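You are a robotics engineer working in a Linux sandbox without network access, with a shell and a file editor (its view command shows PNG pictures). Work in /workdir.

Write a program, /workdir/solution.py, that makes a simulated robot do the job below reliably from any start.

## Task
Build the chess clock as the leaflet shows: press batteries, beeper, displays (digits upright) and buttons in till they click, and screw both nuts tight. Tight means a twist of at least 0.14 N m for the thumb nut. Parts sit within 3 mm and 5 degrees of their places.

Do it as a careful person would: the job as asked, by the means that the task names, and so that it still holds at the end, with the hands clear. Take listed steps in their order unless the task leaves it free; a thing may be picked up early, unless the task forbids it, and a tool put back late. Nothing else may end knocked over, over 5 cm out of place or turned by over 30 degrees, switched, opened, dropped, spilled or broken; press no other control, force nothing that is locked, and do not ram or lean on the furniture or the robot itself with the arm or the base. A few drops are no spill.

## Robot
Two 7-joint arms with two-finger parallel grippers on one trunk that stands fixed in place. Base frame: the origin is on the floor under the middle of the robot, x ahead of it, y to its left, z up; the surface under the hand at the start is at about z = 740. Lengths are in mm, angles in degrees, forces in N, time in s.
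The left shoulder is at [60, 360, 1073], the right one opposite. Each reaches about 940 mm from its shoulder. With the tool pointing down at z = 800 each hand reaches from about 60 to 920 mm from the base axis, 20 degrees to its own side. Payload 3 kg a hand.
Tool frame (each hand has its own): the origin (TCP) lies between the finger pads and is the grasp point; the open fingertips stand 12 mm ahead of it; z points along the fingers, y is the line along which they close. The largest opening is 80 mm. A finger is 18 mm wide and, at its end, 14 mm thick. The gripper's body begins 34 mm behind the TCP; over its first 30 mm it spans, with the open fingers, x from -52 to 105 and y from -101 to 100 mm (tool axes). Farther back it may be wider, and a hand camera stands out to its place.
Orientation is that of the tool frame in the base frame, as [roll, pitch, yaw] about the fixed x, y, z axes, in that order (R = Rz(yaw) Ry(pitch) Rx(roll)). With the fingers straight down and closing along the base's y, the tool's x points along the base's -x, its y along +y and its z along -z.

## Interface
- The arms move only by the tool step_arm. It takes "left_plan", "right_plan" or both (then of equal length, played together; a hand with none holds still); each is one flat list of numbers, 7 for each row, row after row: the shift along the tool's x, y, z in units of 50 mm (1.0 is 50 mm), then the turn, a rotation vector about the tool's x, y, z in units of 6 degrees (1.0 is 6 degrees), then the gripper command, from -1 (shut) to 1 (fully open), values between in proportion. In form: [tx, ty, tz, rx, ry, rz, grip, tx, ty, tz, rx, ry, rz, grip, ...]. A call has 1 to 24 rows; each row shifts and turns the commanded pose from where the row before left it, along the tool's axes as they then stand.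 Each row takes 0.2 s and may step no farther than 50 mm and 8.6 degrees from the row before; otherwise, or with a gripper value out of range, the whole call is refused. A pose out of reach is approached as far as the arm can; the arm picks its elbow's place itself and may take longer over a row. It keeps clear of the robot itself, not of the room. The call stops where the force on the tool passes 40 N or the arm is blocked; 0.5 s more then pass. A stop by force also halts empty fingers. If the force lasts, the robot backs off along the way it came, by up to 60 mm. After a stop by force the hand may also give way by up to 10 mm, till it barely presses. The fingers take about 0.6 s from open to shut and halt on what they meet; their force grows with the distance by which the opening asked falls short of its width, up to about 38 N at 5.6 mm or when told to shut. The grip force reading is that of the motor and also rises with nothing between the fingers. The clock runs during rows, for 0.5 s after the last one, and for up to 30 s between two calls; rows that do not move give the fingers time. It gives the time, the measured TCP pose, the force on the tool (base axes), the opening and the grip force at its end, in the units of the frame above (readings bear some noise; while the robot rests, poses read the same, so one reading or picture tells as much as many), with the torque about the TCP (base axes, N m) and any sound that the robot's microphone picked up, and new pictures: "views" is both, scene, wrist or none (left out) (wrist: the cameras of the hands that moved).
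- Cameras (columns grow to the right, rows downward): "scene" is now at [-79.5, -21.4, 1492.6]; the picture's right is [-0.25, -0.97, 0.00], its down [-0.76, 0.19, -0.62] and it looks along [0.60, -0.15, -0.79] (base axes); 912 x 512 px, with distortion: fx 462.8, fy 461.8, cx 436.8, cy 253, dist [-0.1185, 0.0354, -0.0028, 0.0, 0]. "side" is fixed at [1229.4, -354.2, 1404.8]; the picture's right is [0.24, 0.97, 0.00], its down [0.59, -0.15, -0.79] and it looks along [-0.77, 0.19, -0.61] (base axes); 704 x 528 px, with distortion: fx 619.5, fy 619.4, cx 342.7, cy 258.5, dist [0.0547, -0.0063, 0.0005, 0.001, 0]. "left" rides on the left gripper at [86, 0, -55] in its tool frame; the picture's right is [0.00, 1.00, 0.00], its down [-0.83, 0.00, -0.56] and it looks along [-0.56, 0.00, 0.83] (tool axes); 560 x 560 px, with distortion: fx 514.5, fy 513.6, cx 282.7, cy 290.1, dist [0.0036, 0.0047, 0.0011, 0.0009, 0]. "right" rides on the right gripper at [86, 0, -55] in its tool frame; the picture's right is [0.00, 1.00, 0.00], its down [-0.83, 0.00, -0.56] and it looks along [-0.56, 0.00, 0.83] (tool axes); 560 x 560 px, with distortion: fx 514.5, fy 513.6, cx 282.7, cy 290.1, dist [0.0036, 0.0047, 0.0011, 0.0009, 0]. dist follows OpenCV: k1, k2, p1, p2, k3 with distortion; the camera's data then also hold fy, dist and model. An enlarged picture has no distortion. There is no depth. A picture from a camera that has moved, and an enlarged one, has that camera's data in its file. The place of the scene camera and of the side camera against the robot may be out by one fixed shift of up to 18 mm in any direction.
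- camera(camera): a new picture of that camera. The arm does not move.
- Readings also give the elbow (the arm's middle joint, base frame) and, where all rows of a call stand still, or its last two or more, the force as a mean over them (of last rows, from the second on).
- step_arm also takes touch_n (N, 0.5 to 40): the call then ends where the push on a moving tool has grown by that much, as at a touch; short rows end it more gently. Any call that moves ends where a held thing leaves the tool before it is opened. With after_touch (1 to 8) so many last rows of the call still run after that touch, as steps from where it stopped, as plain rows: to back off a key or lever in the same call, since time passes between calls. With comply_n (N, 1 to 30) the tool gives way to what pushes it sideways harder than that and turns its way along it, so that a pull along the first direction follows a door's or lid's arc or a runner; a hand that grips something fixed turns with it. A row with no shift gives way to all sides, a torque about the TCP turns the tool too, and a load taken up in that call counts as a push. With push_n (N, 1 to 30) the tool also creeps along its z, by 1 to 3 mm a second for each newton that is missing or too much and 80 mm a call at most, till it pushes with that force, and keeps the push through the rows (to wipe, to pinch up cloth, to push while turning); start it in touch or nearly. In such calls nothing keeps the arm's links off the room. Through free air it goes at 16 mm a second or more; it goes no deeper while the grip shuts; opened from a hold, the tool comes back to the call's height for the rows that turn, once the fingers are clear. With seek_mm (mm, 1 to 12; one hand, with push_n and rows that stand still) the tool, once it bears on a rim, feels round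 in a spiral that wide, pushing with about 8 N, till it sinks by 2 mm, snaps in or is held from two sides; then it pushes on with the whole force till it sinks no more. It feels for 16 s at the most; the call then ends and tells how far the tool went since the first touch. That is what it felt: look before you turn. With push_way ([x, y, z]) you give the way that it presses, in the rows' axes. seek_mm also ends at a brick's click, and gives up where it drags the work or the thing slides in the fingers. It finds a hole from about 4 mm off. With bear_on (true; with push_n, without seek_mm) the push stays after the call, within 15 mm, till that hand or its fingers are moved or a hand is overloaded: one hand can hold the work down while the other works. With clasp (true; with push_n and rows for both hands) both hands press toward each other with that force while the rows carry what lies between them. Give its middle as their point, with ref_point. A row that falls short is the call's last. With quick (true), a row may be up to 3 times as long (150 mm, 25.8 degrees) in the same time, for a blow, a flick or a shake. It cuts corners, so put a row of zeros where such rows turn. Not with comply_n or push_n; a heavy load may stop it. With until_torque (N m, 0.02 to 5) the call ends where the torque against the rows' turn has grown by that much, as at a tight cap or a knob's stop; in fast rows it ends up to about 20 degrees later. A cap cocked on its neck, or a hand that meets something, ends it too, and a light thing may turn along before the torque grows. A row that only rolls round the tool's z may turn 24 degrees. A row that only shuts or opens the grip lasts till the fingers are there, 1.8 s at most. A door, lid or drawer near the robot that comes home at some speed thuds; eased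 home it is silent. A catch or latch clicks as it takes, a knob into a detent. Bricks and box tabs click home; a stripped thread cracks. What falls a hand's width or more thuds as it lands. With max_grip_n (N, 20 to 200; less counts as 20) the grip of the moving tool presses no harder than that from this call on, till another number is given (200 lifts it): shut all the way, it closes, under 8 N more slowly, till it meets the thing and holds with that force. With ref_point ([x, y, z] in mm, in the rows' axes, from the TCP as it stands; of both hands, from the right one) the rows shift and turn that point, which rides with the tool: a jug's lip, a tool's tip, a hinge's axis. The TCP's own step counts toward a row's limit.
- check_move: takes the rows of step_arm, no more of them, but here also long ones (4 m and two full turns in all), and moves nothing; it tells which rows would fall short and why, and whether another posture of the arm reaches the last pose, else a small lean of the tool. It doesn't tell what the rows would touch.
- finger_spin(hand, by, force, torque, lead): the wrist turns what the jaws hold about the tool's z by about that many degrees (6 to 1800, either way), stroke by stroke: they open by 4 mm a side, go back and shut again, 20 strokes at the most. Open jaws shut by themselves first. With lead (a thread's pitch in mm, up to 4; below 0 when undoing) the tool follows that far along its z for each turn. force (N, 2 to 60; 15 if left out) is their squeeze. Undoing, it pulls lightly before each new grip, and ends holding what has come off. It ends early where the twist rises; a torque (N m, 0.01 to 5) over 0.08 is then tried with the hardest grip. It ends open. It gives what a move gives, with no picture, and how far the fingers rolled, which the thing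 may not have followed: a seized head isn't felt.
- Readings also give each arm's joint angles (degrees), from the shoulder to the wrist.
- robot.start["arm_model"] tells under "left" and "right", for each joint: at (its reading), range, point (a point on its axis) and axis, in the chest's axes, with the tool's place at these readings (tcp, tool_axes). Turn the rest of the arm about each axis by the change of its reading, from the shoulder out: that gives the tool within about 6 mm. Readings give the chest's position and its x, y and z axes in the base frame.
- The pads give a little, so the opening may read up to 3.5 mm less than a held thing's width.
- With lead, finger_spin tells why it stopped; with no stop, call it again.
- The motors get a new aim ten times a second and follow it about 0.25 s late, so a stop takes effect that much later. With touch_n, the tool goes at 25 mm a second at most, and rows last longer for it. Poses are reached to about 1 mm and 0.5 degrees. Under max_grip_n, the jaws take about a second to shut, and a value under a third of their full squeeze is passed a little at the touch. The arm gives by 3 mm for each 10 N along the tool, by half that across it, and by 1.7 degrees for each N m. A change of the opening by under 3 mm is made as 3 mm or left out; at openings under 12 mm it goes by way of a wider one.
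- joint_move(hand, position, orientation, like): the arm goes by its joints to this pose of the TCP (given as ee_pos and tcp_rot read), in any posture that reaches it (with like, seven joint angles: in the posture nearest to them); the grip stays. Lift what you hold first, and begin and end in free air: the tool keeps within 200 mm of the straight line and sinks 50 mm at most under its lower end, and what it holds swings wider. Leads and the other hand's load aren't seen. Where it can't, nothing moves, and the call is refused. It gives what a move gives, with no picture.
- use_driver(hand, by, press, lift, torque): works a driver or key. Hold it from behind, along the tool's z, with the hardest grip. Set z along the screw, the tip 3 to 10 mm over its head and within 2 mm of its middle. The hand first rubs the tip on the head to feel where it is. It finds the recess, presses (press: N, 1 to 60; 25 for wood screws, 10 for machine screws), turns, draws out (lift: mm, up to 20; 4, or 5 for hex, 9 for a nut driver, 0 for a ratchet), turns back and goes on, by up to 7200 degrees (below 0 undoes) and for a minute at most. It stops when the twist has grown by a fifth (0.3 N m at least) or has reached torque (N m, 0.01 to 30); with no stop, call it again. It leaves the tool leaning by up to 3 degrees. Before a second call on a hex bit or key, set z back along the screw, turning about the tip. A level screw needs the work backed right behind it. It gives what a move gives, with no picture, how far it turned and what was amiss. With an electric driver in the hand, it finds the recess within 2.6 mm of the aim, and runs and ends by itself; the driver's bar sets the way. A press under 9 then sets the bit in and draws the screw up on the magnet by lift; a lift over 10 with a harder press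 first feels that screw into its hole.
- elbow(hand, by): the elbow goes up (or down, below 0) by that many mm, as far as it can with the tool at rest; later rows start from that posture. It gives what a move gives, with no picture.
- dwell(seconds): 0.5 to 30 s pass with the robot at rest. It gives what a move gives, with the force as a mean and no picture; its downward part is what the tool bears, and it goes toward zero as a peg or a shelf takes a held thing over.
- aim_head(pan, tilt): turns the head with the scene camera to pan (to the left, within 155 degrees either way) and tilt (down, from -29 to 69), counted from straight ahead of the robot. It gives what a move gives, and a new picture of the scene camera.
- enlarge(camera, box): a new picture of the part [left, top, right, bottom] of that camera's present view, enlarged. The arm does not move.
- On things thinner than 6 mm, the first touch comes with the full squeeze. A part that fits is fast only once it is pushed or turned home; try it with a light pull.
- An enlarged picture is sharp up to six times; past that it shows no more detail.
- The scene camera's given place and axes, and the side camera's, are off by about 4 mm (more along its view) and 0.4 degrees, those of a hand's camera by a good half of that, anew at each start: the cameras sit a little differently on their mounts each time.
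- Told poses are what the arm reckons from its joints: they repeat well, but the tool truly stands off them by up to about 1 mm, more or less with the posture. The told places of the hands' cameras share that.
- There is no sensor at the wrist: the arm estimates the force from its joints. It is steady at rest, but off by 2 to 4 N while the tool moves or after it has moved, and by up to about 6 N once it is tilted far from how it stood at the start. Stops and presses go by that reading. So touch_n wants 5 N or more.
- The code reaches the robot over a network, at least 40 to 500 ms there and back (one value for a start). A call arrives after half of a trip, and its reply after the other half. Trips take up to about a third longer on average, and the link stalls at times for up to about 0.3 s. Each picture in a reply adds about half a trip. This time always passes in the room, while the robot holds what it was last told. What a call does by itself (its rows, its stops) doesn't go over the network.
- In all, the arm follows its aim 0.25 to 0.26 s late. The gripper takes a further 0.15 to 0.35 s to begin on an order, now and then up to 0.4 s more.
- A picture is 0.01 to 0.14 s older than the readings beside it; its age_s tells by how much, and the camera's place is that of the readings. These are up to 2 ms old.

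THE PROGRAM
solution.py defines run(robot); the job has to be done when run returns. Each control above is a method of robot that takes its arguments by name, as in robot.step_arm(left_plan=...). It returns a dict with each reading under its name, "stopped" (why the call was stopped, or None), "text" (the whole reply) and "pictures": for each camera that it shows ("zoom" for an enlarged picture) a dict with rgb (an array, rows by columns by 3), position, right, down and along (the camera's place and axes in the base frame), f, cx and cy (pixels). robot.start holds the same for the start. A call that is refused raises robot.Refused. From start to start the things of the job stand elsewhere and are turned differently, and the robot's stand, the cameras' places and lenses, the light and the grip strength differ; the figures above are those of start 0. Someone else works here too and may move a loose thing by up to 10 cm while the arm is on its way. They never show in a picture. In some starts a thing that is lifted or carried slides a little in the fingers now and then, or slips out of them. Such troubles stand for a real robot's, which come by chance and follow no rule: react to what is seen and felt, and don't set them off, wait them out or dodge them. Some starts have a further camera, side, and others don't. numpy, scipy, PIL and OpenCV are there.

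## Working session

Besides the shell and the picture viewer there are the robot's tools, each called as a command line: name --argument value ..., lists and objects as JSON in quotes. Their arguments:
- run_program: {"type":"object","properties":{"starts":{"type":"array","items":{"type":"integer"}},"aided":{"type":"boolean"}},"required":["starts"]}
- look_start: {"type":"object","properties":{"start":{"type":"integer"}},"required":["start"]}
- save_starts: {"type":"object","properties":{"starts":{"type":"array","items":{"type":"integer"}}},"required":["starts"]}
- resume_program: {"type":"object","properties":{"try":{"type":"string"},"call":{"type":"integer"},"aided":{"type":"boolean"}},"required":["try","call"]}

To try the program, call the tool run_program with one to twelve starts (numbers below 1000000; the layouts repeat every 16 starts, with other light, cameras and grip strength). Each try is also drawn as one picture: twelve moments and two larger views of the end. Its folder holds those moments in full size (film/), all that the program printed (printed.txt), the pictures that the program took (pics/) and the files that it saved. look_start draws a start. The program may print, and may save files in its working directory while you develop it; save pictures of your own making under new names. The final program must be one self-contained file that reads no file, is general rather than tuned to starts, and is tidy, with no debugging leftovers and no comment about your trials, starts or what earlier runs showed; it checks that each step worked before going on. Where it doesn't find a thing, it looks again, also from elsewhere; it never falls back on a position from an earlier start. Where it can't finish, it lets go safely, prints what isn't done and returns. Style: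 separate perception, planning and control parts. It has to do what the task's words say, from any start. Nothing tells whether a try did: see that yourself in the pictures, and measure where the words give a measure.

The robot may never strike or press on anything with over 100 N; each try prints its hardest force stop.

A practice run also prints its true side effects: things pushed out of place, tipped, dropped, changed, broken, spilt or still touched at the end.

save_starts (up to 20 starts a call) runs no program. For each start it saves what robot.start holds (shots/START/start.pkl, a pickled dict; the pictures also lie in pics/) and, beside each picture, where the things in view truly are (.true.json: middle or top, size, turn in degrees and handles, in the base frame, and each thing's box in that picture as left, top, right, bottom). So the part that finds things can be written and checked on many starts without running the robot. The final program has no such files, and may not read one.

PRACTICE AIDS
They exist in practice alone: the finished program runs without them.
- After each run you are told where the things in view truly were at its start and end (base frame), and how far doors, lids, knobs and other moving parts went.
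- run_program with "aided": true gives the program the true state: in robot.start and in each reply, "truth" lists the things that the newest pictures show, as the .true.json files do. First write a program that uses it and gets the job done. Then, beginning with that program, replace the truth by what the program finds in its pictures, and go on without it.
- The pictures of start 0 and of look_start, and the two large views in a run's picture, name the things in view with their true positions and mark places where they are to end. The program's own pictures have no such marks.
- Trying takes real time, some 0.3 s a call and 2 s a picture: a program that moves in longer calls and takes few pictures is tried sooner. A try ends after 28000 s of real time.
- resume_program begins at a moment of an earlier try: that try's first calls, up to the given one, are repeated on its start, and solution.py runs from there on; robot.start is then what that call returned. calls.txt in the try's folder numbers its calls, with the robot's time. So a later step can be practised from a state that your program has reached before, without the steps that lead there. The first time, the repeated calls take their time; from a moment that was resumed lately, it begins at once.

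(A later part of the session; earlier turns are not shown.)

```bash
cd /workdir && cat src/54_planner.py src/60_control.py
```

```text
FAR_APART = 12.0


def gap_between(one, other):
    """The distance between two (shape, pose) pairs, up to FAR_APART; below zero where they overlap."""
    gap = FAR_APART
    for (shape, pose), (solid, solid_pose) in ((one, other), (other, one)):
        points = (solid_pose.inverse() @ pose)(shape.probes)
        low, high = solid.bounds
        points = points[((points > low - gap) & (points < high + gap)).all(1)]
        if len(points):
            gap = min(gap, solid.distance(points).min())
    return gap


def crowding(gap):
    return np.inf if gap < 0.4 else max(12 / (gap + 0.6) - 1, 0)


class Choice:
    """An option of the planner, with its cost."""

    def __init__(self, cost, **details):
        self.cost = cost
        vars(self).update(details)


def cheapest(choices):
    return min((choice for choice in choices if choice and choice.cost < np.inf),
               key=lambda choice: choice.cost, default=None)


class Planner:
    """Chooses grasps and poses by clearance and reach; it holds for the world as it now is."""

    DETOUR = 20.0                           # the cost of having to set a part down on the way

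    def __init__(self, world, arms, lenient=False):
        self.world, self.arms, self.lenient = world, arms, lenient
        self.placements = {}

    def other(self, arm):
        return next(other for other in self.arms if other is not arm)

    def crowding_of(self, body, skipped=()):
        """The cost of a (shape, pose) pair's nearness to the table and to what lies on it."""
        shape, pose = body
        points = pose(shape.probes)
        if points[:, 2].min() < TABLE_Z + 0.6:
            return np.inf
        cost, low, high = 0.0, points.min(0) - 30, points.max(0) + 30
        for thing in self.world.others(*skipped):
            outline = thing.outline
            if (outline.max(0) > low).all() and (outline.min(0) < high).all():
                doubt = 0.0 if self.lenient and thing.kind is not LEAFLET else thing.doubt
                gap = gap_between(body, (thing.kind.shape, thing.pose.lifted(-doubt)))
                cost += crowding(gap if gap == FAR_APART else gap - doubt)
        return min(cost, 60.0) if self.lenient else cost

    def stance(self, arm, tool, opening, skipped=()):
        """The cost of having the hand at that pose."""
        cost = self.crowding_of((hand_shape(opening), tool), skipped)
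        return cost + arm.kinematics.effort(tool) if cost < np.inf else cost

    def placement(self, arm, load, slot):
        """The best pose in the case's frame in which the arm can put its load into the slot."""
        key = arm.name, slot.name, tuple(np.round(np.r_[load.pose.p, load.pose.R.ravel()], 2) + 0.0)
        if key not in self.placements:
            clock, options = self.world.clock, []
            for pose in slot.variants:
                tool = load.tool_for(pose)
                if angle_between(tool.R[:, 2], -Z_AXIS) < (4 if slot.kind is NUT else 30):
                    cost = crowding(gap_between((hand_shape(load.width + 3), tool), (clock.kind.shape, Pose())))
                    if cost < np.inf:
                        cost += self.stance(arm, clock.pose @ tool, load.width + 3, [clock, load.thing])
                    options.append(Choice(cost, pose=pose))
            self.placements[key] = cheapest(options)
        return self.placements[key]

    def taking(self, load):
        """The grasp by which the other hand can take a round part from its upper end."""
        axis, options = load.pose.R[:, 2], []
        if not load.kind.round or load.kind is BATTERY or axis[0] > 0.3 or axis[2] < -0.3:
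            return None
        for grasp in GRASPS[load.kind]:
            tool = load.pose @ grasp.pose
            if grasp.pose.R[2, 2] < -0.999 and tool.R[1, 1] < -0.99:
                gap = gap_between((hand_shape(load.width), Pose()), (hand_shape(grasp.width), tool))
                options.append(Choice(grasp.cost + crowding(gap - 0.8), grasp=grasp, tool=tool))
        return cheapest(options)

    def meeting(self, giver):
        """Where the giver is to hold out its load."""
        taking = self.taking(giver.load)
        lean = -angle_between(taking.tool.R[:, 2], Z_AXIS) / 2
        options = []
        for x, height in itertools.product((560, 500, 620), (130, 170)):
            tool = Pose([x, 0, TABLE_Z + height], tool_axes(-90 * giver.side, lean))
            options.append(Choice(height / 40 + self.stance(giver, tool, 30)
                                  + self.stance(self.other(giver), tool @ taking.tool, 30)
                                  + self.stance(self.other(giver), (tool @ taking.tool).advanced(-80), 30), tool=tool))
        return cheapest(options)

    def onward(self, arm, load, slot):
        """The cost of getting a load from the hand into the slot."""
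        direct = self.placement(arm, load, slot)
        if direct:
            return min(direct.cost, self.DETOUR)
        taking = self.taking(load)
        if taking:
            taken = Load(load.thing, taking.grasp.pose.inverse(), taking.grasp.width)
            placement = self.placement(self.other(arm), taken, slot)
            return min(taking.cost + (placement.cost if placement else np.inf), self.DETOUR)
        return self.DETOUR + 5

    def pick(self, thing, slot=None, arms=None):
        """The best arm, grasp and opening for a thing that is bound for the slot, if for any."""
        best = None
        pose = rolled(thing.kind, thing.pose, -Z_AXIS, X_AXIS)
        for grasp in sorted(GRASPS[thing.kind], key=lambda grasp: grasp.cost):
            if best and grasp.cost + 2 > best.cost:
                break
            tool = pose @ grasp.pose
            if angle_between(tool.R[:, 2], -Z_AXIS) > 36:
                continue
            opened = cheapest(Choice(extra + self.crowding_of((hand_shape(grasp.width + spare), tool), [thing]),
                                     opening=grasp.width + spare) for spare, extra in ((8, 0), (4.5, 2)))
            for arm in (arms or self.arms) if opened else ():
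                cost = grasp.cost + opened.cost + arm.kinematics.effort(tool)
                if cost < (best.cost if best else np.inf):
                    load = Load(thing, grasp.pose.inverse(), grasp.width)
                    cost += self.onward(arm, load, slot) if slot else 0
                    best = cheapest([best, Choice(cost, thing=thing, arm=arm, grasp=grasp, opening=opened.opening)])
        return best

    def overhead(self, arm, pose):
        """The pose, raised over all that lies about and drawn back from the leaflet."""
        points = pose(hand_shape(80).probes)
        if arm.load:
            points = np.vstack([points, (pose @ arm.load.pose)(arm.load.kind.shape.corners)])
        skyline = max((thing.outline[:, 2].max() for thing in self.world.things if thing.kind is not LEAFLET),
                      default=TABLE_Z + 150)
        pose = pose.lifted(max(max(skyline, TABLE_Z + 50) + 20 - points[:, 2].min(), 0))
        for leaflet in self.world.of_kind(LEAFLET):
            normal = leaflet.pose.R[:, 2]
            ahead = (pose.p - leaflet.pose.p) @ normal
            pose = pose.shifted(unit(normal * [1, 1, 0]) * max(125 - ahead, 0) / np.linalg.norm(normal[:2]))
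        return pose

    def route(self, arm, goal, joints):
        """Poses that lead over everything to the goal, turning the way that the joints allow."""
        start, end = self.overhead(arm, arm.aim), self.overhead(arm, goal)
        count = int(np.abs(joints - arm.joints).max() / 30) + 1
        between = [Pose(start.towards(end, share).p, arm.kinematics.chain(arm.joints + (joints - arm.joints) * share)[2].R)
                   for share in np.arange(1, count) / count]
        return [arm.aim.lifted(start.p[2] - arm.aim.p[2]), start, *(self.overhead(arm, pose) for pose in between),
                end, goal.lifted(end.p[2] - goal.p[2]), goal]

    def lookout(self, arm, tool, backs, opening=40):
        """A free pose some way back from the tool's pose, at the first of these distances that will do."""
        for back in backs:
            if self.stance(arm, tool.advanced(-back), opening) < 25:
                return tool.advanced(-back)
        return None

    def clock_lookout(self, arm, tool, point):
        """A pose near the tool's from which the camera sees much of the clock past the load."""
        clock, options = self.world.clock, []
        points = clock.pose(clock.kind.shape.points[::3])
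        weights = np.exp(-np.linalg.norm(points - point, axis=1) / 80)
        for back, x, y in itertools.product((90, 130), (0, -45, -90), (0, -60, 60)):
            pose = (tool @ Pose([x, y, 0])).lifted(back)
            seen = weights @ arm.preview(pose).shows(points) / weights.sum()
            options.append(Choice(np.linalg.norm(pose.p - tool.p) / 60 - 10 * seen, pose=pose))
        for option in sorted(options, key=lambda option: option.cost):
            if self.stance(arm, option.pose, 40) < 25:
                return option.pose
        return None


class FloorPlan:
    """The table from above, as a grid, for finding room on it."""

    PITCH, ORIGIN, SIZE = 5.0, np.array([300.0, -750.0]), (130, 300)

    def __init__(self, world, arms):
        self.world = world
        self.places = self.ORIGIN + self.PITCH * np.stack(np.indices(self.SIZE), -1)
        self.shoulders = {arm.name: arm.kinematics.shoulder[:2] for arm in arms}

    def covered(self, outlines):
        mask = np.zeros(self.SIZE, np.uint8)
        for outline in outlines:
            cells = np.round((outline[:, :2] - self.ORIGIN) / self.PITCH).astype(np.int32)
            cv2.fillConvexPoly(mask, cv2.convexHull(np.ascontiguousarray(cells[:, ::-1])), 1)
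        return mask

    def room(self, outlines, footprint):
        """For each place, the gap that a footprint there leaves to the outlines and the table's edge."""
        free = self.covered([self.world.outline]) & (1 - self.covered(outlines))
        distance = cv2.distanceTransform(free, cv2.DIST_L2, 5) * self.PITCH
        kernel = self.covered([footprint[:, :2] + self.ORIGIN + 22 * self.PITCH])[:45, :45]
        kernel[22, 22] = 1
        return cv2.erode(distance, kernel)

    def stretch(self, names, points):
        """For each place, how far points that go with it lie beyond the easy reach of these arms."""
        spans = [np.linalg.norm(self.places + point[:2] - self.shoulders[name], axis=-1)
                 for name in names for point in points]
        return np.max([np.maximum(span - 745, 400 - span) for span in spans], axis=0).clip(0)

    def best_places(self, costs, poses, count):
        """The cheapest few poses, given a map of costs for each pose about the origin."""
        costs = np.array(costs)[:, ::2, ::2]
        order = np.unravel_index(np.argsort(costs, axis=None)[:count], costs.shape)
        return [poses[index].shifted([*self.places[2 * row, 2 * column], TABLE_Z])
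                for index, row, column in zip(*order) if costs[index, row, column] < np.inf]

    def spots(self, arm, thing, rest, kept_free=()):
        """Good poses in which the arm might set a thing down, the best first."""
        outlines = [other.outline for other in self.world.others(thing)] + list(kept_free)
        poses, costs = [], []
        for yaw in range(0, 360, 30):
            poses.append(flat_pose([0, 0, 0], yaw) @ rest)
            room = self.room(outlines, poses[-1](thing.kind.shape.corners))
            costs.append(np.where(room < 10, np.inf, np.maximum(40 - room, 0)) + abs(wrap(yaw - 90, 180)) / 20
                         + self.stretch([arm.name], np.zeros((1, 3))) + self.stretch(self.shoulders, np.zeros((1, 3))) / 30
                         + np.linalg.norm(self.places - thing.pose.p[:2], axis=-1) / 100)
        return self.best_places(costs, poses, 400)

    def site(self):
        """Where the case had best stand: within reach of both arms, with little to clear away."""
        clock = self.world.clock
        small = [thing for thing in self.world.of_kind(*PARTS) if thing.kind.span < 100]
        fixed = [thing.outline for thing in self.world.others(clock, *small)]
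        poses, costs = [], []
        for change in range(-90, 91, 15):
            poses.append(flat_pose([0, 0, 0], clock.pose.yaw + change))
            footprint = poses[-1](CASE.shape.corners)
            room = self.room(fixed, footprint)
            cost = np.where(room < 10, np.inf, np.maximum(20 - room, 0)) + abs(change) / 15
            cost += self.stretch(self.shoulders, poses[-1]([slot.pose.p for slot in SLOTS]))
            cost += np.linalg.norm(self.places - clock.pose.p[:2], axis=-1) / 50
            costs.append(cost + sum(8 * (self.room([thing.outline], footprint) < 15) for thing in small))
        return self.best_places(costs, poses, 1)


# ======================================================================================
# Control: the arms and their cameras
# ======================================================================================


class Setback(Exception):
    """A step did not work out; it may be tried again."""


class Hemmed(Setback):
    """There is no room for the fingers round a thing."""

    def __init__(self, thing):
        super().__init__(f"the {thing.kind.name} is hemmed in")
        self.thing = thing


class Link:
    """Calls the robot and keeps its newest readings."""

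    def __init__(self, robot):
        self.robot = robot
        self.readings = dict(robot.start)
        self.sounds = []

    def call(self, name, **arguments):
        try:
            reply = getattr(self.robot, name)(**arguments)
        except self.robot.Refused as refusal:
            raise Setback(f"{name} was refused: {refusal}") from None
        self.readings.update(reply)
        if reply.get("heard"):
            self.sounds.append(str(reply["heard"]))
        return reply


class Arm:
    """One arm with its gripper and its camera."""

    ROW_SHIFT, ROW_TURN, CALL_ROWS = 45.0, 8.0, 24

    def __init__(self, link, name):
        self.link, self.name = link, name
        start = link.readings
        chest = Pose(start["chest position"], np.array(start["chest axes"], float).T)
        self.kinematics = Kinematics(start["arm_model"][name], chest)
        self.side = 1.0 if name == "left" else -1.0
        self.aim = self.pose                # the commanded pose, from which rows are counted
        self.opening = min(self.width, 80.0)
        self.lens = View(start["pictures"][name])
        self.told_mount = self.pose.inverse() @ self.lens.told
        self.correction, self.palette = Pose(), None
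        self.load = None

    def reading(self, what):
        return self.link.readings[f"{self.name}_{what}"]

    @property
    def pose(self):
        angles = self.reading("tcp_rot")
        return Pose(self.reading("ee_pos"), Rotation.from_euler("xyz", angles, degrees=True).as_matrix())

    @property
    def joints(self):
        return np.array(self.reading("joint angles"), float)

    @property
    def width(self):
        return float(self.reading("grip_width"))

    @property
    def force(self):
        return np.array(self.reading("contact_force"), float)

    @property
    def lag(self):
        """How far the tool is from its aim, in mm and degrees together."""
        return float(np.linalg.norm(self.aim.offset_from(self.pose)))

    @property
    def mount(self):
        """The camera's pose in the tool frame."""
        return self.told_mount @ self.correction

    def play(self, poses, **options):
        """Sends one row for each pose; returns the last reply."""
        reply = None
        for first in range(0, len(poses), self.CALL_ROWS):
            plan = []
            for pose in poses[first:first + self.CALL_ROWS]:
                step = self.aim.inverse() @ pose
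                plan += [*step.p / 50, *turn_of(step.R) / 6, self.opening / 40 - 1]
                self.aim = pose
            try:
                reply = self.link.call("step_arm", **{f"{self.name}_plan": [float(v) for v in plan]}, **options)
            except Setback:
                self.aim = self.pose
                raise
            if reply["stopped"]:
                self.aim = self.pose
                break
        return reply

    def rows_along(self, poses, shift=ROW_SHIFT):
        """Poses one row apart that lead from the present aim through the given ones."""
        rows, last = [], self.aim
        for pose in poses:
            step = pose.offset_from(last)
            count = int(max(np.linalg.norm(step[:3]) / shift, np.linalg.norm(step[3:]) / self.ROW_TURN)) + 1
            rows += [last.towards(pose, (index + 1) / count) for index in range(count)]
            last = pose
        return rows

    def move(self, *poses, shift=ROW_SHIFT, leeway=7.0):
        """Straight moves through free air; the aim is then drawn towards where the tool is."""
        reply = self.play(self.rows_along(poses, shift))
        lag = self.lag
        self.aim = self.aim.towards(self.pose, 0.6 if lag < 7 else 1.0)
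        if reply["stopped"]:
            raise Setback(f"the {self.name} arm was stopped: {reply['stopped']}")
        if lag > leeway:
            raise Setback(f"the {self.name} arm fell short of its aim")

    def glide(self, pose, way):
        """Comes to a pose slowly and along a direction, which leaves the least error in the joints."""
        self.move(pose.shifted(-12 * way), shift=15)
        self.move(pose.shifted(-5 * way), shift=1.2)
        self.move(pose, shift=1.0)

    def feel(self, shift, force, pace=2.0):
        """Moves by that shift, or till the push has grown by that force; tells whether it has."""
        start, way = self.aim, unit(shift)
        reply = self.play(self.rows_along([start.shifted(shift)], pace), touch_n=force)
        if "row's line" in (reply["stopped"] or ""):
            self.aim = start.shifted(way * ((self.pose.p - start.p) @ way))
        elif reply["stopped"]:
            raise Setback(f"the {self.name} arm was stopped: {reply['stopped']}")
        return bool(reply["stopped"])

    def height_over(self, pose):
        return float(self.pose.p[2] - pose.p[2])

    def swing(self, pose, joints):
        """A move by the joints into the given posture."""
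        angles = Rotation.from_matrix(pose.R).as_euler("xyz", degrees=True)
        reply = self.link.call("joint_move", hand=self.name, position=pose.p.tolist(),
                               orientation=angles.tolist(), like=joints.tolist())
        self.aim = self.pose if reply["stopped"] else pose
        if reply["stopped"]:
            raise Setback(f"the {self.name} arm was stopped: {reply['stopped']}")

    def set_opening(self, opening, **options):
        self.opening = float(np.clip(opening, 0, 80))
        return self.play([self.aim], **options)

    def screens(self, pose):
        """What hides things from the hand camera."""
        held = [(self.load.kind.shape, pose @ self.load.pose)] if self.load else []
        return [(fingers_shape(round(self.width)), pose), *held]

    def preview(self, pose):
        """The hand camera's view, but for its picture, with the tool at that pose."""
        self.lens.camera, self.lens.screens = pose @ self.mount, self.screens(pose)
        return self.lens

    def photograph(self, points=None, margin=0.0):
        """A picture of the hand camera, enlarged to the given points and margin (mm) round them."""
        box = None if points is None else zoom_box(self.preview(self.pose), np.atleast_2d(points), margin)
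        if box is None:
            picture = self.link.call("camera", camera=self.name)["pictures"][self.name]
        else:
            picture = self.link.call("enlarge", camera=self.name, box=box)["pictures"]["zoom"]
        view = View(picture, self.correction, self.palette)
        view.screens, self.palette = self.screens(self.pose), view.palette
        return view


def zoom_box(view, points, margin):
    """A box of the view's own proportions round the points; None if it is nearly the whole view."""
    pixels = view.project(points)
    spare = margin * view.scale(points.mean(0))
    low = np.clip(pixels.min(0) - spare, 0, view.size)
    high = np.clip(pixels.max(0) + spare, 0, view.size)
    share = max(((high - low) / view.size).max(), 1 / 5)
    if share > 0.88:
        return None
    half = view.size * share / 2
    middle = np.clip((low + high) / 2, half, view.size - half)
    return [int(round(v)) for v in (*(middle - half), *(middle + half))]


def viewing_pose(arm, point, yaw, lean, distance):
    """The tool pose that puts the point in the middle of the hand camera's picture."""
    axes = tool_axes(yaw, lean)
    return Pose(np.asarray(point, float) - axes @ arm.mount([0, 0, distance]), axes)


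class Crew:
    """Both arms, moved so that they keep clear of each other and of what is on the table."""

    def __init__(self, link, world):
        self.link, self.world = link, world
        self.arms = [Arm(link, name) for name in ("left", "right")]

    def planner(self, lenient=False):
        return Planner(self.world, self.arms, lenient)

    def travel(self, arm, goal, alone=True):
        """Takes the hand up, across and down to a pose; the other arm makes way first."""
        if alone:
            self.park(self.planner().other(arm))
        joints = arm.kinematics.posture(goal)
        if joints is None:
            raise Setback(f"the {arm.name} arm cannot reach its goal")
        *way, above, goal = self.planner().route(arm, goal, joints)
        arm.move(*way, leeway=np.inf)
        high = way[-1].lifted(50)
        wanted = arm.kinematics.settle(high, joints)
        if wanted is not None and (arm.lag > 5 or np.abs(arm.joints - wanted).max() > 30):
            arm.aim = arm.pose
            arm.move(arm.pose.lifted(50))
            arm.swing(high, wanted)
        arm.move(above, goal)

    def park(self, *arms):
        for arm in arms:
            rest = Pose([430, arm.side * 500, TABLE_Z + 260], tool_axes(0))
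            if np.linalg.norm(rest.offset_from(arm.pose)) > 10:
                self.travel(arm, rest, alone=False)
```

```bash
cd /workdir && cat src/62_inspector.py src/64_handler.py src/66_fitter.py src/70_job.py dev/exp2.py dev/debug.py dev/mk.sh
```

```text
class Inspector:
    """Takes the cameras to where they are needed and keeps the world up to date."""

    HEAD_AIM = {"pan": -6, "tilt": 47}
    WORK_AREA = np.array(list(itertools.product((330, 1000), (-740, 620), [TABLE_Z])))
    STANCES = [(0, 25, 300), (0, 0, 200), (-75, 0, 220), (75, 0, 220), (-40, 20, 220), (40, 20, 220), (0, 38, 200)]

    def __init__(self, crew):
        self.crew, self.link, self.world = crew, crew.link, crew.world
        self.head_correction = Pose()

    def head_views(self):
        """A wide picture of the scene camera, and a close one of the table made of enlarged parts."""
        self.crew.park(*self.crew.arms)
        wide = View(self.link.call("aim_head", **self.HEAD_AIM)["pictures"]["scene"], self.head_correction)
        pixels = wide.project(self.WORK_AREA).clip(0, wide.size)
        low, high, size = pixels.min(0), pixels.max(0), np.round(wide.size * 0.28)
        starts = [np.linspace(a, b - step, int((b - a) / (step - 12)) + 1) for a, b, step in zip(low, high, size)]
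        boxes = [np.r_[corner, corner + size].astype(int).tolist() for corner in map(np.round, itertools.product(*starts))]
        tiles = [self.link.call("enlarge", camera="scene", box=box)["pictures"]["zoom"] for box in boxes]
        return wide, View(stitched(tiles), self.head_correction, wide.palette)

    def survey(self):
        views = self.head_views()
        self.world.survey(*views)
        if self.world.clock not in self.world.things:
            raise Setback("the case is not to be seen")
        return views

    def begin(self):
        """Finds everything, and the errors of the cameras with it."""
        world = self.world
        wide, close = self.survey()
        seen = world.clock.pose
        for arm in self.crew.arms:
            self.calibrate_hand(arm)
        shift = world.clock.pose.p - seen.p
        close.camera = close.camera.shifted(shift)
        targets = [(CASE.shape, world.clock.pose, [0.2, 0.2, 0.2, 0.05, 0.05, 0.05])]
        targets += [(thing.kind.shape, thing.pose.shifted(shift), [10, 10, 0.3, 0.1, 0.1, 3])
                    for thing in world.of_kind(COVER, *TRAYS)]
        self.head_correction, _ = calibrate([close], targets, 12)
        for view in (wide, close):
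            view.camera = view.told @ self.head_correction
        world.survey(wide, close)

    def calibrate_hand(self, arm):
        """Finds the hand camera's error from pictures of the case from many sides."""
        clock, views = self.world.clock, []
        for yaw, lean, distance in self.STANCES:
            outward = clock.centre - arm.kinematics.shoulder
            pose = viewing_pose(arm, clock.centre, heading(outward) + yaw, lean, distance)
            poses = (pose.shifted(-back * level(heading(outward))) for back in (0, 30, 60))
            pose = next((pose for pose in poses if self.crew.planner().stance(arm, pose, 80) < 12), None)
            if pose:
                self.crew.travel(arm, pose)
                views.append(arm.photograph())
                if len(views) == 1:
                    self.resight(views[0], clock, 40)
        if len(views) < 3:
            raise Setback(f"the {arm.name} hand cannot get a good look at the case")
        target = clock.kind.shape, grounded(CASE, clock.pose), [10, 10, 0.05, 0.03, 0.03, 10]
        correction, (pose,) = calibrate(views, [target], 3)
        if min(edge_support([view], clock.kind.shape, pose) for view in views) < 0.3:
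            raise Setback("the pictures of the case do not agree")
        arm.correction, clock.pose, clock.doubt = correction, pose, 0.5

    def resight(self, view, thing, reach):
        sighting = self.world.sight(view, thing, reach)
        if sighting is None:
            raise Setback(f"the {thing.kind.name} is not where it was")
        thing.pose = sighting.pose

    def look_over(self, arm, thing):
        """Finds a thing and its neighbours anew in a picture from some way off."""
        world = self.world
        view = arm.photograph(thing.outline, 70)
        self.resight(view, thing, 12 + 0.05 * thing.kind.span)
        for other in world.others(thing, *world.of_kind(LEAFLET)):
            if other.distance(thing.centre)[0] < 70 and view.shows(other.pose(other.kind.shape.points)).mean() > 0.25:
                sighting = world.sight(view, other, 0)
                if sighting:
                    other.pose, other.doubt = sighting.pose, 0.5
        thing.doubt = 0.5
        return view

    def look_closely(self, arm, thing, earlier):
        """Measures a thing in a close picture and an earlier one."""
        kind = thing.kind
        view = arm.photograph(thing.outline, 10)
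        self.resight(view, thing, 0)
        thing.pose = self.world.measured([earlier, view], thing)

    def check_load(self, arm):
        """Measures how a thing sits in the fingers."""
        load = arm.load
        view = arm.photograph((arm.pose @ load.pose)(load.kind.shape.corners), 6)
        view.camera, view.screens = arm.mount, arm.screens(Pose())[:1]
        load.pose = rolled(load.kind, held_pose(view, load.kind, load.pose), Z_AXIS, X_AXIS)

    def look_across(self, taker, giver):
        """The pose of the giver's load as the taker's camera sees it."""
        kind, believed = giver.load.kind, giver.pose @ giver.load.pose
        view = taker.photograph(believed(kind.shape.corners), 12).screened(giver.screens(giver.pose)[:1])
        pose = fit([view], kind.shape, believed, [1, 1, 1, 0.5, 0.5, 0.5], ROUGH_STAGES[2:] + FINE_STAGES)
        if edge_support([view], kind.shape, pose) < 0.3:
            raise Setback(f"the {kind.name} does not show in the {giver.name} hand")
        return pose

    def find_clock(self, arm, slot, earlier=()):
        """Measures the clock, and returns the pictures and the case's frame as the slot's guides give it."""
        world, clock = self.world, self.world.clock
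        view = arm.photograph(clock.outline, 15)
        views = [*earlier, view]
        if not earlier:
            self.resight(view, clock, 0)
        clock.pose = world.measured(views, clock)
        return views, world.guided_frame(views, slot.base)


class Handler:
    """Picks things up, passes them from hand to hand and sets them down."""

    def __init__(self, crew, inspector):
        self.crew, self.inspector, self.world = crew, inspector, crew.world

    def lookout(self, pick, backs):
        tool = rolled(pick.thing.kind, pick.thing.pose, -Z_AXIS, X_AXIS) @ pick.grasp.pose
        pose = self.crew.planner().lookout(pick.arm, tool, backs)
        if pose is None:
            raise Setback(f"there is no room to look at the {pick.thing.kind.name}")
        return pose

    def pick_up(self, pick, slot=None):
        """Looks at the thing, chooses the grasp again by what that shows, and lifts the thing."""
        arm, thing = pick.arm, pick.thing
        arm.opening = 80
        self.crew.travel(arm, self.lookout(pick, (150, 120, 90)))
        view = self.inspector.look_over(arm, thing)
        pick = self.crew.planner().pick(thing, slot, [arm])
        if pick is None:
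            raise Hemmed(thing)
        self.crew.travel(arm, self.lookout(pick, (65, 80, 100)))
        self.inspector.look_closely(arm, thing, view)
        tool = rolled(thing.kind, thing.pose, -Z_AXIS, X_AXIS) @ pick.grasp.pose
        arm.opening = pick.opening
        self.reach_in(arm, tool, 22)
        self.grip(arm, Load(thing, pick.grasp.pose.inverse(), pick.grasp.width))
        self.world.things.remove(thing)
        arm.move(arm.aim.advanced(-30), shift=10)

    def reach_in(self, arm, tool, depth):
        """Brings the open fingers round a thing, giving way if they meet anything."""
        arm.glide(tool.advanced(-depth), tool.R[:, 2])
        if arm.feel(tool.R[:, 2] * depth, 9, 5) and np.linalg.norm(arm.pose.p - tool.p) > 1.5:
            arm.move(arm.pose.advanced(-depth - 10), shift=10)
            raise Setback(f"the {arm.name} fingers met something")

    def grip(self, arm, load):
        arm.set_opening(0)
        if not -3.6 < arm.width - load.width < 1.5:
            width = arm.width
            arm.set_opening(max(width, load.width) + 5)
            arm.move(arm.aim.advanced(-40), shift=10)
            raise Setback(f"the fingers closed to {width:.1f} mm on the {load.kind.name}")
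        arm.load = load

    def release(self, arm, spare=4.0):
        """Opens the fingers and draws them off; returns where the thing was left."""
        load, pose = arm.load, arm.pose
        arm.set_opening(load.width + spare)
        arm.load = None
        arm.move(arm.aim.advanced(-25), shift=6, leeway=np.inf)
        return pose @ load.pose

    def hand_over(self, giver):
        """Passes a part to the other hand, which takes it by its upper end."""
        planner, load = self.crew.planner(), giver.load
        taker, meeting = planner.other(giver), planner.meeting(giver)
        if meeting is None:
            raise Setback("there is no room for the hands to meet")
        self.crew.travel(giver, meeting.tool)
        self.inspector.check_load(giver)
        taking = planner.taking(load)
        if taking is None:
            raise Setback(f"the {load.kind.name} has slid in the fingers")
        taker.opening = 80
        self.crew.travel(taker, (giver.pose @ taking.tool).advanced(-70), alone=False)
        tool = self.inspector.look_across(taker, giver) @ (load.pose.inverse() @ taking.tool)
        taker.opening = taking.grasp.width + 8
        self.reach_in(taker, tool, 14)
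        self.grip(taker, Load(load.thing, taking.grasp.pose.inverse(), taking.grasp.width))
        self.release(giver, 8)
        giver.move(giver.aim.advanced(-50))
        return taker

    def set_down(self, arm, poses):
        """Puts the load down at the first of these poses that the hand can get to."""
        load, planner = arm.load, self.crew.planner()
        pose = next((pose for pose in poses if planner.stance(arm, load.tool_for(pose), load.width + 6) < 20), None)
        if pose is None:
            raise Setback(f"there is no room to put the {load.kind.name} down")
        self.crew.travel(arm, load.tool_for(pose).lifted(60))
        self.inspector.check_load(arm)
        tool = load.tool_for(pose)
        arm.move(tool.lifted(8), shift=12)
        arm.feel(-11 * Z_AXIS, 6)
        self.release(arm, 6)
        load.thing.pose, load.thing.doubt = pose, 2.0
        self.world.things.append(load.thing)

    def put_aside(self, arm, kept_free=()):
        load = arm.load
        rest = max(load.kind.rests, key=lambda rest: -load.tool_for(rest).R[2, 2])
        self.set_down(arm, FloorPlan(self.world, self.crew.arms).spots(arm, load.thing, rest, kept_free))


class Fitter:
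    """Puts the part that a hand holds into its place in the clock."""

    SEARCH = [(0, 0), (1, 0), (-1, 0), (0, 1), (0, -1), (1, 1), (-1, -1), (1, -1), (-1, 1), (2, 0), (-2, 0)]

    def __init__(self, crew, inspector, handler):
        self.crew, self.inspector, self.handler, self.world = crew, inspector, handler, crew.world

    def placement(self, arm, slot):
        placement = self.crew.planner().placement(arm, arm.load, slot)
        if placement is None:
            raise Setback(f"the {slot.name} cannot be put in as it is held")
        return placement.pose

    def align(self, arm, slot):
        """Brings the load over its slot; returns its place and the case's frame."""
        clock = self.world.clock
        place = self.placement(arm, slot)
        lookout = self.crew.planner().clock_lookout(arm, arm.load.tool_for(clock.pose @ place), clock.pose(place.p))
        if lookout is None:
            raise Setback("there is no room to look at the clock")
        self.crew.travel(arm, lookout)
        self.inspector.check_load(arm)
        views, frame = self.inspector.find_clock(arm, slot)
        tool = arm.load.tool_for(frame @ place)
        arm.move(tool.lifted(90), tool.lifted(slot.entry + 20))
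        self.inspector.check_load(arm)
        _, frame = self.inspector.find_clock(arm, slot, views)
        return place, frame

    def lower(self, arm, slot, tool, frame):
        """Lets the load down into its guides, trying a little to each side where it meets their rims."""
        arm.glide(tool.lifted(slot.entry + 2.5), -Z_AXIS)
        for x, y in self.SEARCH:
            if x or y:
                beside = tool.shifted(0.7 * frame.R @ [x, y, 0])
                arm.move(arm.aim.lifted(5), beside.lifted(arm.height_over(tool) + 5), beside.lifted(arm.height_over(tool) + 2), shift=1.5)
            arm.feel(-(arm.height_over(tool) + 3.5) * Z_AXIS, 6, 1.2)
            if arm.height_over(tool) < slot.catch:
                return
        raise Setback(f"the {slot.name} does not go in")

    def click(self, arm, tool):
        """Presses harder and harder till the part clicks; tells whether it has."""
        sounds = self.crew.link.sounds
        for force in (12, 20, 30):
            if not sounds:
                arm.feel(-(2 + force / 2) * Z_AXIS, force, 1.0)
        return bool(sounds)

    def screw(self, arm):
        reply = self.crew.link.call("finger_spin", hand=arm.name, by=1800, force=15, torque=0.2, lead=1.0)
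        arm.aim, arm.opening, arm.load = arm.pose, arm.width, None
        arm.move(arm.aim.lifted(25), shift=6)

    def install(self, arm, slot):
        place, frame = self.align(arm, slot)
        tool = arm.load.tool_for(frame @ place)
        self.crew.link.sounds.clear()
        self.lower(arm, slot, tool, frame)
        if slot.kind is NUT:
            self.screw(arm)
        else:
            if slot.kind in CLICKING:
                self.click(arm, tool)
            self.handler.release(arm)
        self.world.seat(slot, place)


# ======================================================================================
# The job
# ======================================================================================


class Job:
    """The leaflet's steps in their order, each tried again after a setback."""

    def __init__(self, robot):
        self.world = World()
        self.crew = Crew(Link(robot), self.world)
        self.inspector = Inspector(self.crew)
        self.handler = Handler(self.crew, self.inspector)
        self.fitter = Fitter(self.crew, self.inspector, self.handler)

    def fetch(self, slot):
        """Gets a part into a hand that can put it into the slot."""
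        for _ in range(3):
            planner = self.crew.planner(lenient=True)
            pick = cheapest(planner.pick(thing, slot) for thing in self.world.of_kind(slot.kind))
            if pick is None:
                raise Setback(f"no {slot.kind.name} is to be had")
            self.handler.pick_up(pick, slot)
            arm, planner = pick.arm, self.crew.planner()
            if not planner.placement(arm, arm.load, slot) and planner.taking(arm.load):
                arm = self.handler.hand_over(arm)
            if planner.placement(arm, arm.load, slot):
                return arm
            self.handler.put_aside(arm)
        raise Setback(f"the {slot.name} cannot be brought to the clock")

    def install(self, slot):
        self.fitter.install(self.fetch(slot), slot)

    def recover(self):
        for arm in self.crew.arms:
            if arm.load and arm.width < arm.load.width - 4:
                arm.load = None
            if arm.load:
                self.handler.put_aside(arm)
        self.inspector.survey()

    def persist(self, step, *arguments):
        for attempt in range(3):
            try:
                if attempt:
                    self.recover()
                return step(*arguments)
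            except Setback as setback:
                print(f"Setback: {setback}.")
        raise Setback("too many setbacks")


@wrap_method(Fitter,'install')
def _(old,self,arm,slot):
    old(self,arm,slot); P=self.world.clock.pose@self.world.seated[slot]
    arm.opening=80; arm.move(arm.aim.lifted(40))
    v=arm.photograph(P(slot.kind.shape.corners),25); overlay([v],slot.kind.shape,P,'done '+slot.name); dump('done',views=[v],kind=slot.kind.name,pose=P)
def run(robot):
    job=Job(robot)
    if 'STATE' not in globals(): job.inspector.begin(); save_state(job,'begun')
    for slot in SLOTS:
        if slot not in job.world.seated: job.persist(job.install,slot)
    job.crew.park(*job.crew.arms)
run=quiet(run)

# ---- dev layer
import pickle, base64, os, time, traceback
DBG={'n':0,'calls':0}
def note(*a): print(f"[{DBG['calls']}]",*a,flush=True)
def overlay(views,shape,pose,tag):
    ims=[]
    for view in views:
        im=np.clip(view.rgb[...,::-1]*(170/max(np.percentile(view.rgb,97),60)),0,255).astype('u1').copy()
        for u in Edges(view,shape,pose).pixels: cv2.circle(im,(int(u[0]*16),int(u[1]*16)),14,(255,255,0),-1,cv2.LINE_AA,4)
        ims.append(im)
    DBG['n']+=1; cv2.imwrite(f"o{DBG['calls']:04d}_{tag.replace(' ','_')}.jpg",np.hstack(ims))
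def dump(tag,**k):
    for key,v in k.items():
        if key=='views': k[key]=[dict(rgb=w.rgb,focal=w.focal,centre=w.centre,camera=(w.camera.p,w.camera.R),told=(w.told.p,w.told.R),cast=w.palette.cast,screens=[(shape_name(s),P.p,P.R) for s,P in w.screens]) for w in v]
        elif isinstance(v,Pose): k[key]=(v.p,v.R)
    pickle.dump(k,open(f"d{DBG['calls']:04d}_{tag.replace(' ','_')}.pkl",'wb'))
def shape_name(s):
    for k in [CASE,*PARTS,*TRAYS]:
        if k.shape is s: return k.name
    return round(2*s.boxes[0,:,1].mean().__abs__()-14) if len(s.boxes)==6 else 'clock'
def wrap_method(cls,name):
    def deco(f):
        old=getattr(cls,name); setattr(cls,name,lambda self,*a,**k:f(old,self,*a,**k))
    return deco
def r1(v): return np.round(np.asarray(v,float),1).tolist()
def logcall(name,k,r):
    if DBG.get('replay'): return
    if isinstance(r,dict): r={**r,'pictures':{c:{**p,'rgb':cv2.imencode('.png',p['rgb'])[1] if DBG.get('full') else None} for c,p in (r.get('pictures') or {}).items()}}
    with open('log.pkl','ab') as f: pickle.dump((DBG['calls'],name,k,r),f)
@wrap_method(Link,'__init__')
def _(old,self,robot):
    old(self,robot); logcall('start',{},robot.start)
    if 'STATE' in globals():
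        pic=dict(rgb=np.random.randint(90,110,(560,560,3)).astype('u1'),f=514.,cx=280.,cy=280.,position=[0,0,0],right=[1,0,0],down=[0,1,0],along=[0,0,1])
        self.readings['pictures']={'left':pic,'right':pic}
@wrap_method(Link,'call')
def _(old,self,name,**k):
    try: r=old(self,name,**k)
    except Setback as e: DBG['calls']+=1; logcall(name,k,str(e)); raise
    DBG['calls']+=1; logcall(name,k,r)
    if r.get('heard') or (r['stopped'] and "row's line" not in r['stopped']): note('   !',name,r.get('heard',''),(r['stopped'] or '')[:110])
    if 'seek_mm' in k or name=='finger_spin': note('   ',[l[:150] for l in r['text'].split('\n') if not l.startswith(('left','right','chest','head p','time_s','heard'))])
    return r
@wrap_method(Inspector,'calibrate_hand')
def _(old,self,arm):
    old(self,arm); note('calib',arm.name,r1(arm.correction.offset_from(Pose())),self.world.clock.pose)
@wrap_method(World,'measured')
def _(old,self,views,thing):
    P=old(self,views,thing); overlay(views,thing.kind.shape,P,'m_'+thing.kind.name); dump('m',views=views,kind=thing.kind.name,pose=P,before=thing.pose)
    note(' measured',thing.kind.name,r1(P(thing.kind.middle)),'tilt%.1f'%P.tilt,'d',r1(P(thing.kind.middle)-thing.centre),'sup',[round(edge_support([v],thing.kind.shape,P),2) for v in views]); return P
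_held=held_pose
def held_pose(view,kind,believed):
    P=_held(view,kind,believed); overlay([view],kind.shape,P,'h_'+kind.name); dump('h',views=[view],kind=kind.name,pose=P,before=believed)
    note(' held',kind.name,r1(P.offset_from(believed)),'sup%.2f'%edge_support([view],kind.shape,P)); return P
@wrap_method(Inspector,'look_across')
def _(old,self,taker,giver):
    P=old(self,taker,giver); note(' across',r1(P.offset_from(giver.pose@giver.load.pose))); return P
@wrap_method(Handler,'grip')
def _(old,self,arm,load):
    old(self,arm,load); note(' grip',arm.name,load.kind.name,arm.width,'at',r1(load.pose.p))
@wrap_method(Arm,'swing')
def _(old,self,pose,joints):
    note(' swing',r1(self.joints),r1(joints)); old(self,pose,joints)
def save_state(job,tag):
    W=job.world; pk=lambda P:(P.p,P.R)
    S=dict(calls=DBG['calls'],outline=W.outline,things=[('clock' if t is W.clock else t.kind.name,pk(t.pose),t.doubt) for t in W.things],seated=[(s.name,pk(P)) for s,P in W.seated.items()],head=pk(job.inspector.head_correction),
      arms=[dict(cor=pk(a.correction),cast=a.palette.cast,opening=a.opening,aim=pk(a.aim),mount=pk(a.told_mount),lens=(a.lens.focal,a.lens.centre),kin=a.kinematics.__dict__|dict(efforts={},tool=pk(a.kinematics.tool)),load=a.load and (a.load.kind.name,pk(a.load.pose),a.load.width)) for a in job.crew.arms])
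    pickle.dump(S,open(f"s{DBG['calls']:04d}_{tag.replace(' ','_')}.pkl",'wb'))
def load_state(job,S):
    W=job.world; K={k.name:k for k in [CASE,LEAFLET,*TRAYS,*PARTS]}; DBG['calls']=S['calls']; W.outline=S['outline']; job.inspector.head_correction=Pose(*S['head'])
    for n,P in S['seated']: W.seat(next(s for s in SLOTS if s.name==n),Pose(*P))
    for n,P,d in S['things']:
        t=W.clock if n=='clock' else Thing(K[n],None); t.pose,t.doubt=Pose(*P),d; W.things.append(t)
    for a,s in zip(job.crew.arms,S['arms']):
        a.correction=Pose(*s['cor']); a.palette=Palette.__new__(Palette); a.palette.cast=s['cast']; a.opening=s['opening']; a.aim=Pose(*s['aim']); a.told_mount=Pose(*s['mount']); a.lens.focal,a.lens.centre=s['lens']
        a.kinematics.__dict__.update(s['kin']|dict(tool=Pose(*s['kin']['tool'])))
        if s['load']: a.load=Load(Thing(K[s['load'][0]],Pose()),Pose(*s['load'][1]),s['load'][2])
import sys as _sys, builtins as _b
def quiet(f):
    """All prints go to notes.txt; only the last lines are echoed."""
    def g(robot):
        if DBG.get('replay'): return f(robot)
        out=_sys.stdout; _sys.stdout=open('notes.txt','w')
        try: f(robot)
        except Exception: traceback.print_exc(file=_sys.stdout)
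        finally: _sys.stdout.close(); _sys.stdout=out; print(''.join(l[:160]+'\n' for l in open('notes.txt').read().split('\n')[-4:-1]))
    return g
@wrap_method(Fitter,'lower')
def _(old,self,arm,slot,tool,frame):
    DBG['ref']=(tool,frame); save_state(DBG['job'],'above '+slot.name); note(' frame',r1(frame.offset_from(self.world.clock.pose))); old(self,arm,slot,tool,frame)
@wrap_method(Arm,'feel')
def _(old,self,shift,force,pace=2.0):
    t=old(self,shift,force,pace)
    if DBG.get('ref') and self.load: tool,frame=DBG['ref']; note('  feel',force,t,r1(frame.R.T@(self.pose.p-tool.p)),'F',r1(self.force),'w',self.width)
    return t
@wrap_method(Job,'__init__')
def _(old,self,robot):
    old(self,robot); DBG['job']=self
    if 'STATE' in globals(): load_state(self,STATE)
@wrap_method(Job,'install')
def _(old,self,slot):
    note('==',slot.name); old(self,slot); DBG['ref']=None; save_state(self,slot.name)
@wrap_method(Handler,'pick_up')
def _(old,self,pick,slot=None):
    DBG['ref']=None; note(' pick',pick.thing.kind.name,pick.arm.name,round(pick.cost),r1(pick.thing.centre)); return old(self,pick,slot)
#!/bin/bash
# usage: mk.sh extra.py  -> solution.py = src + extra
cd /workdir; cat src/*.py "$@" > solution.py
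```

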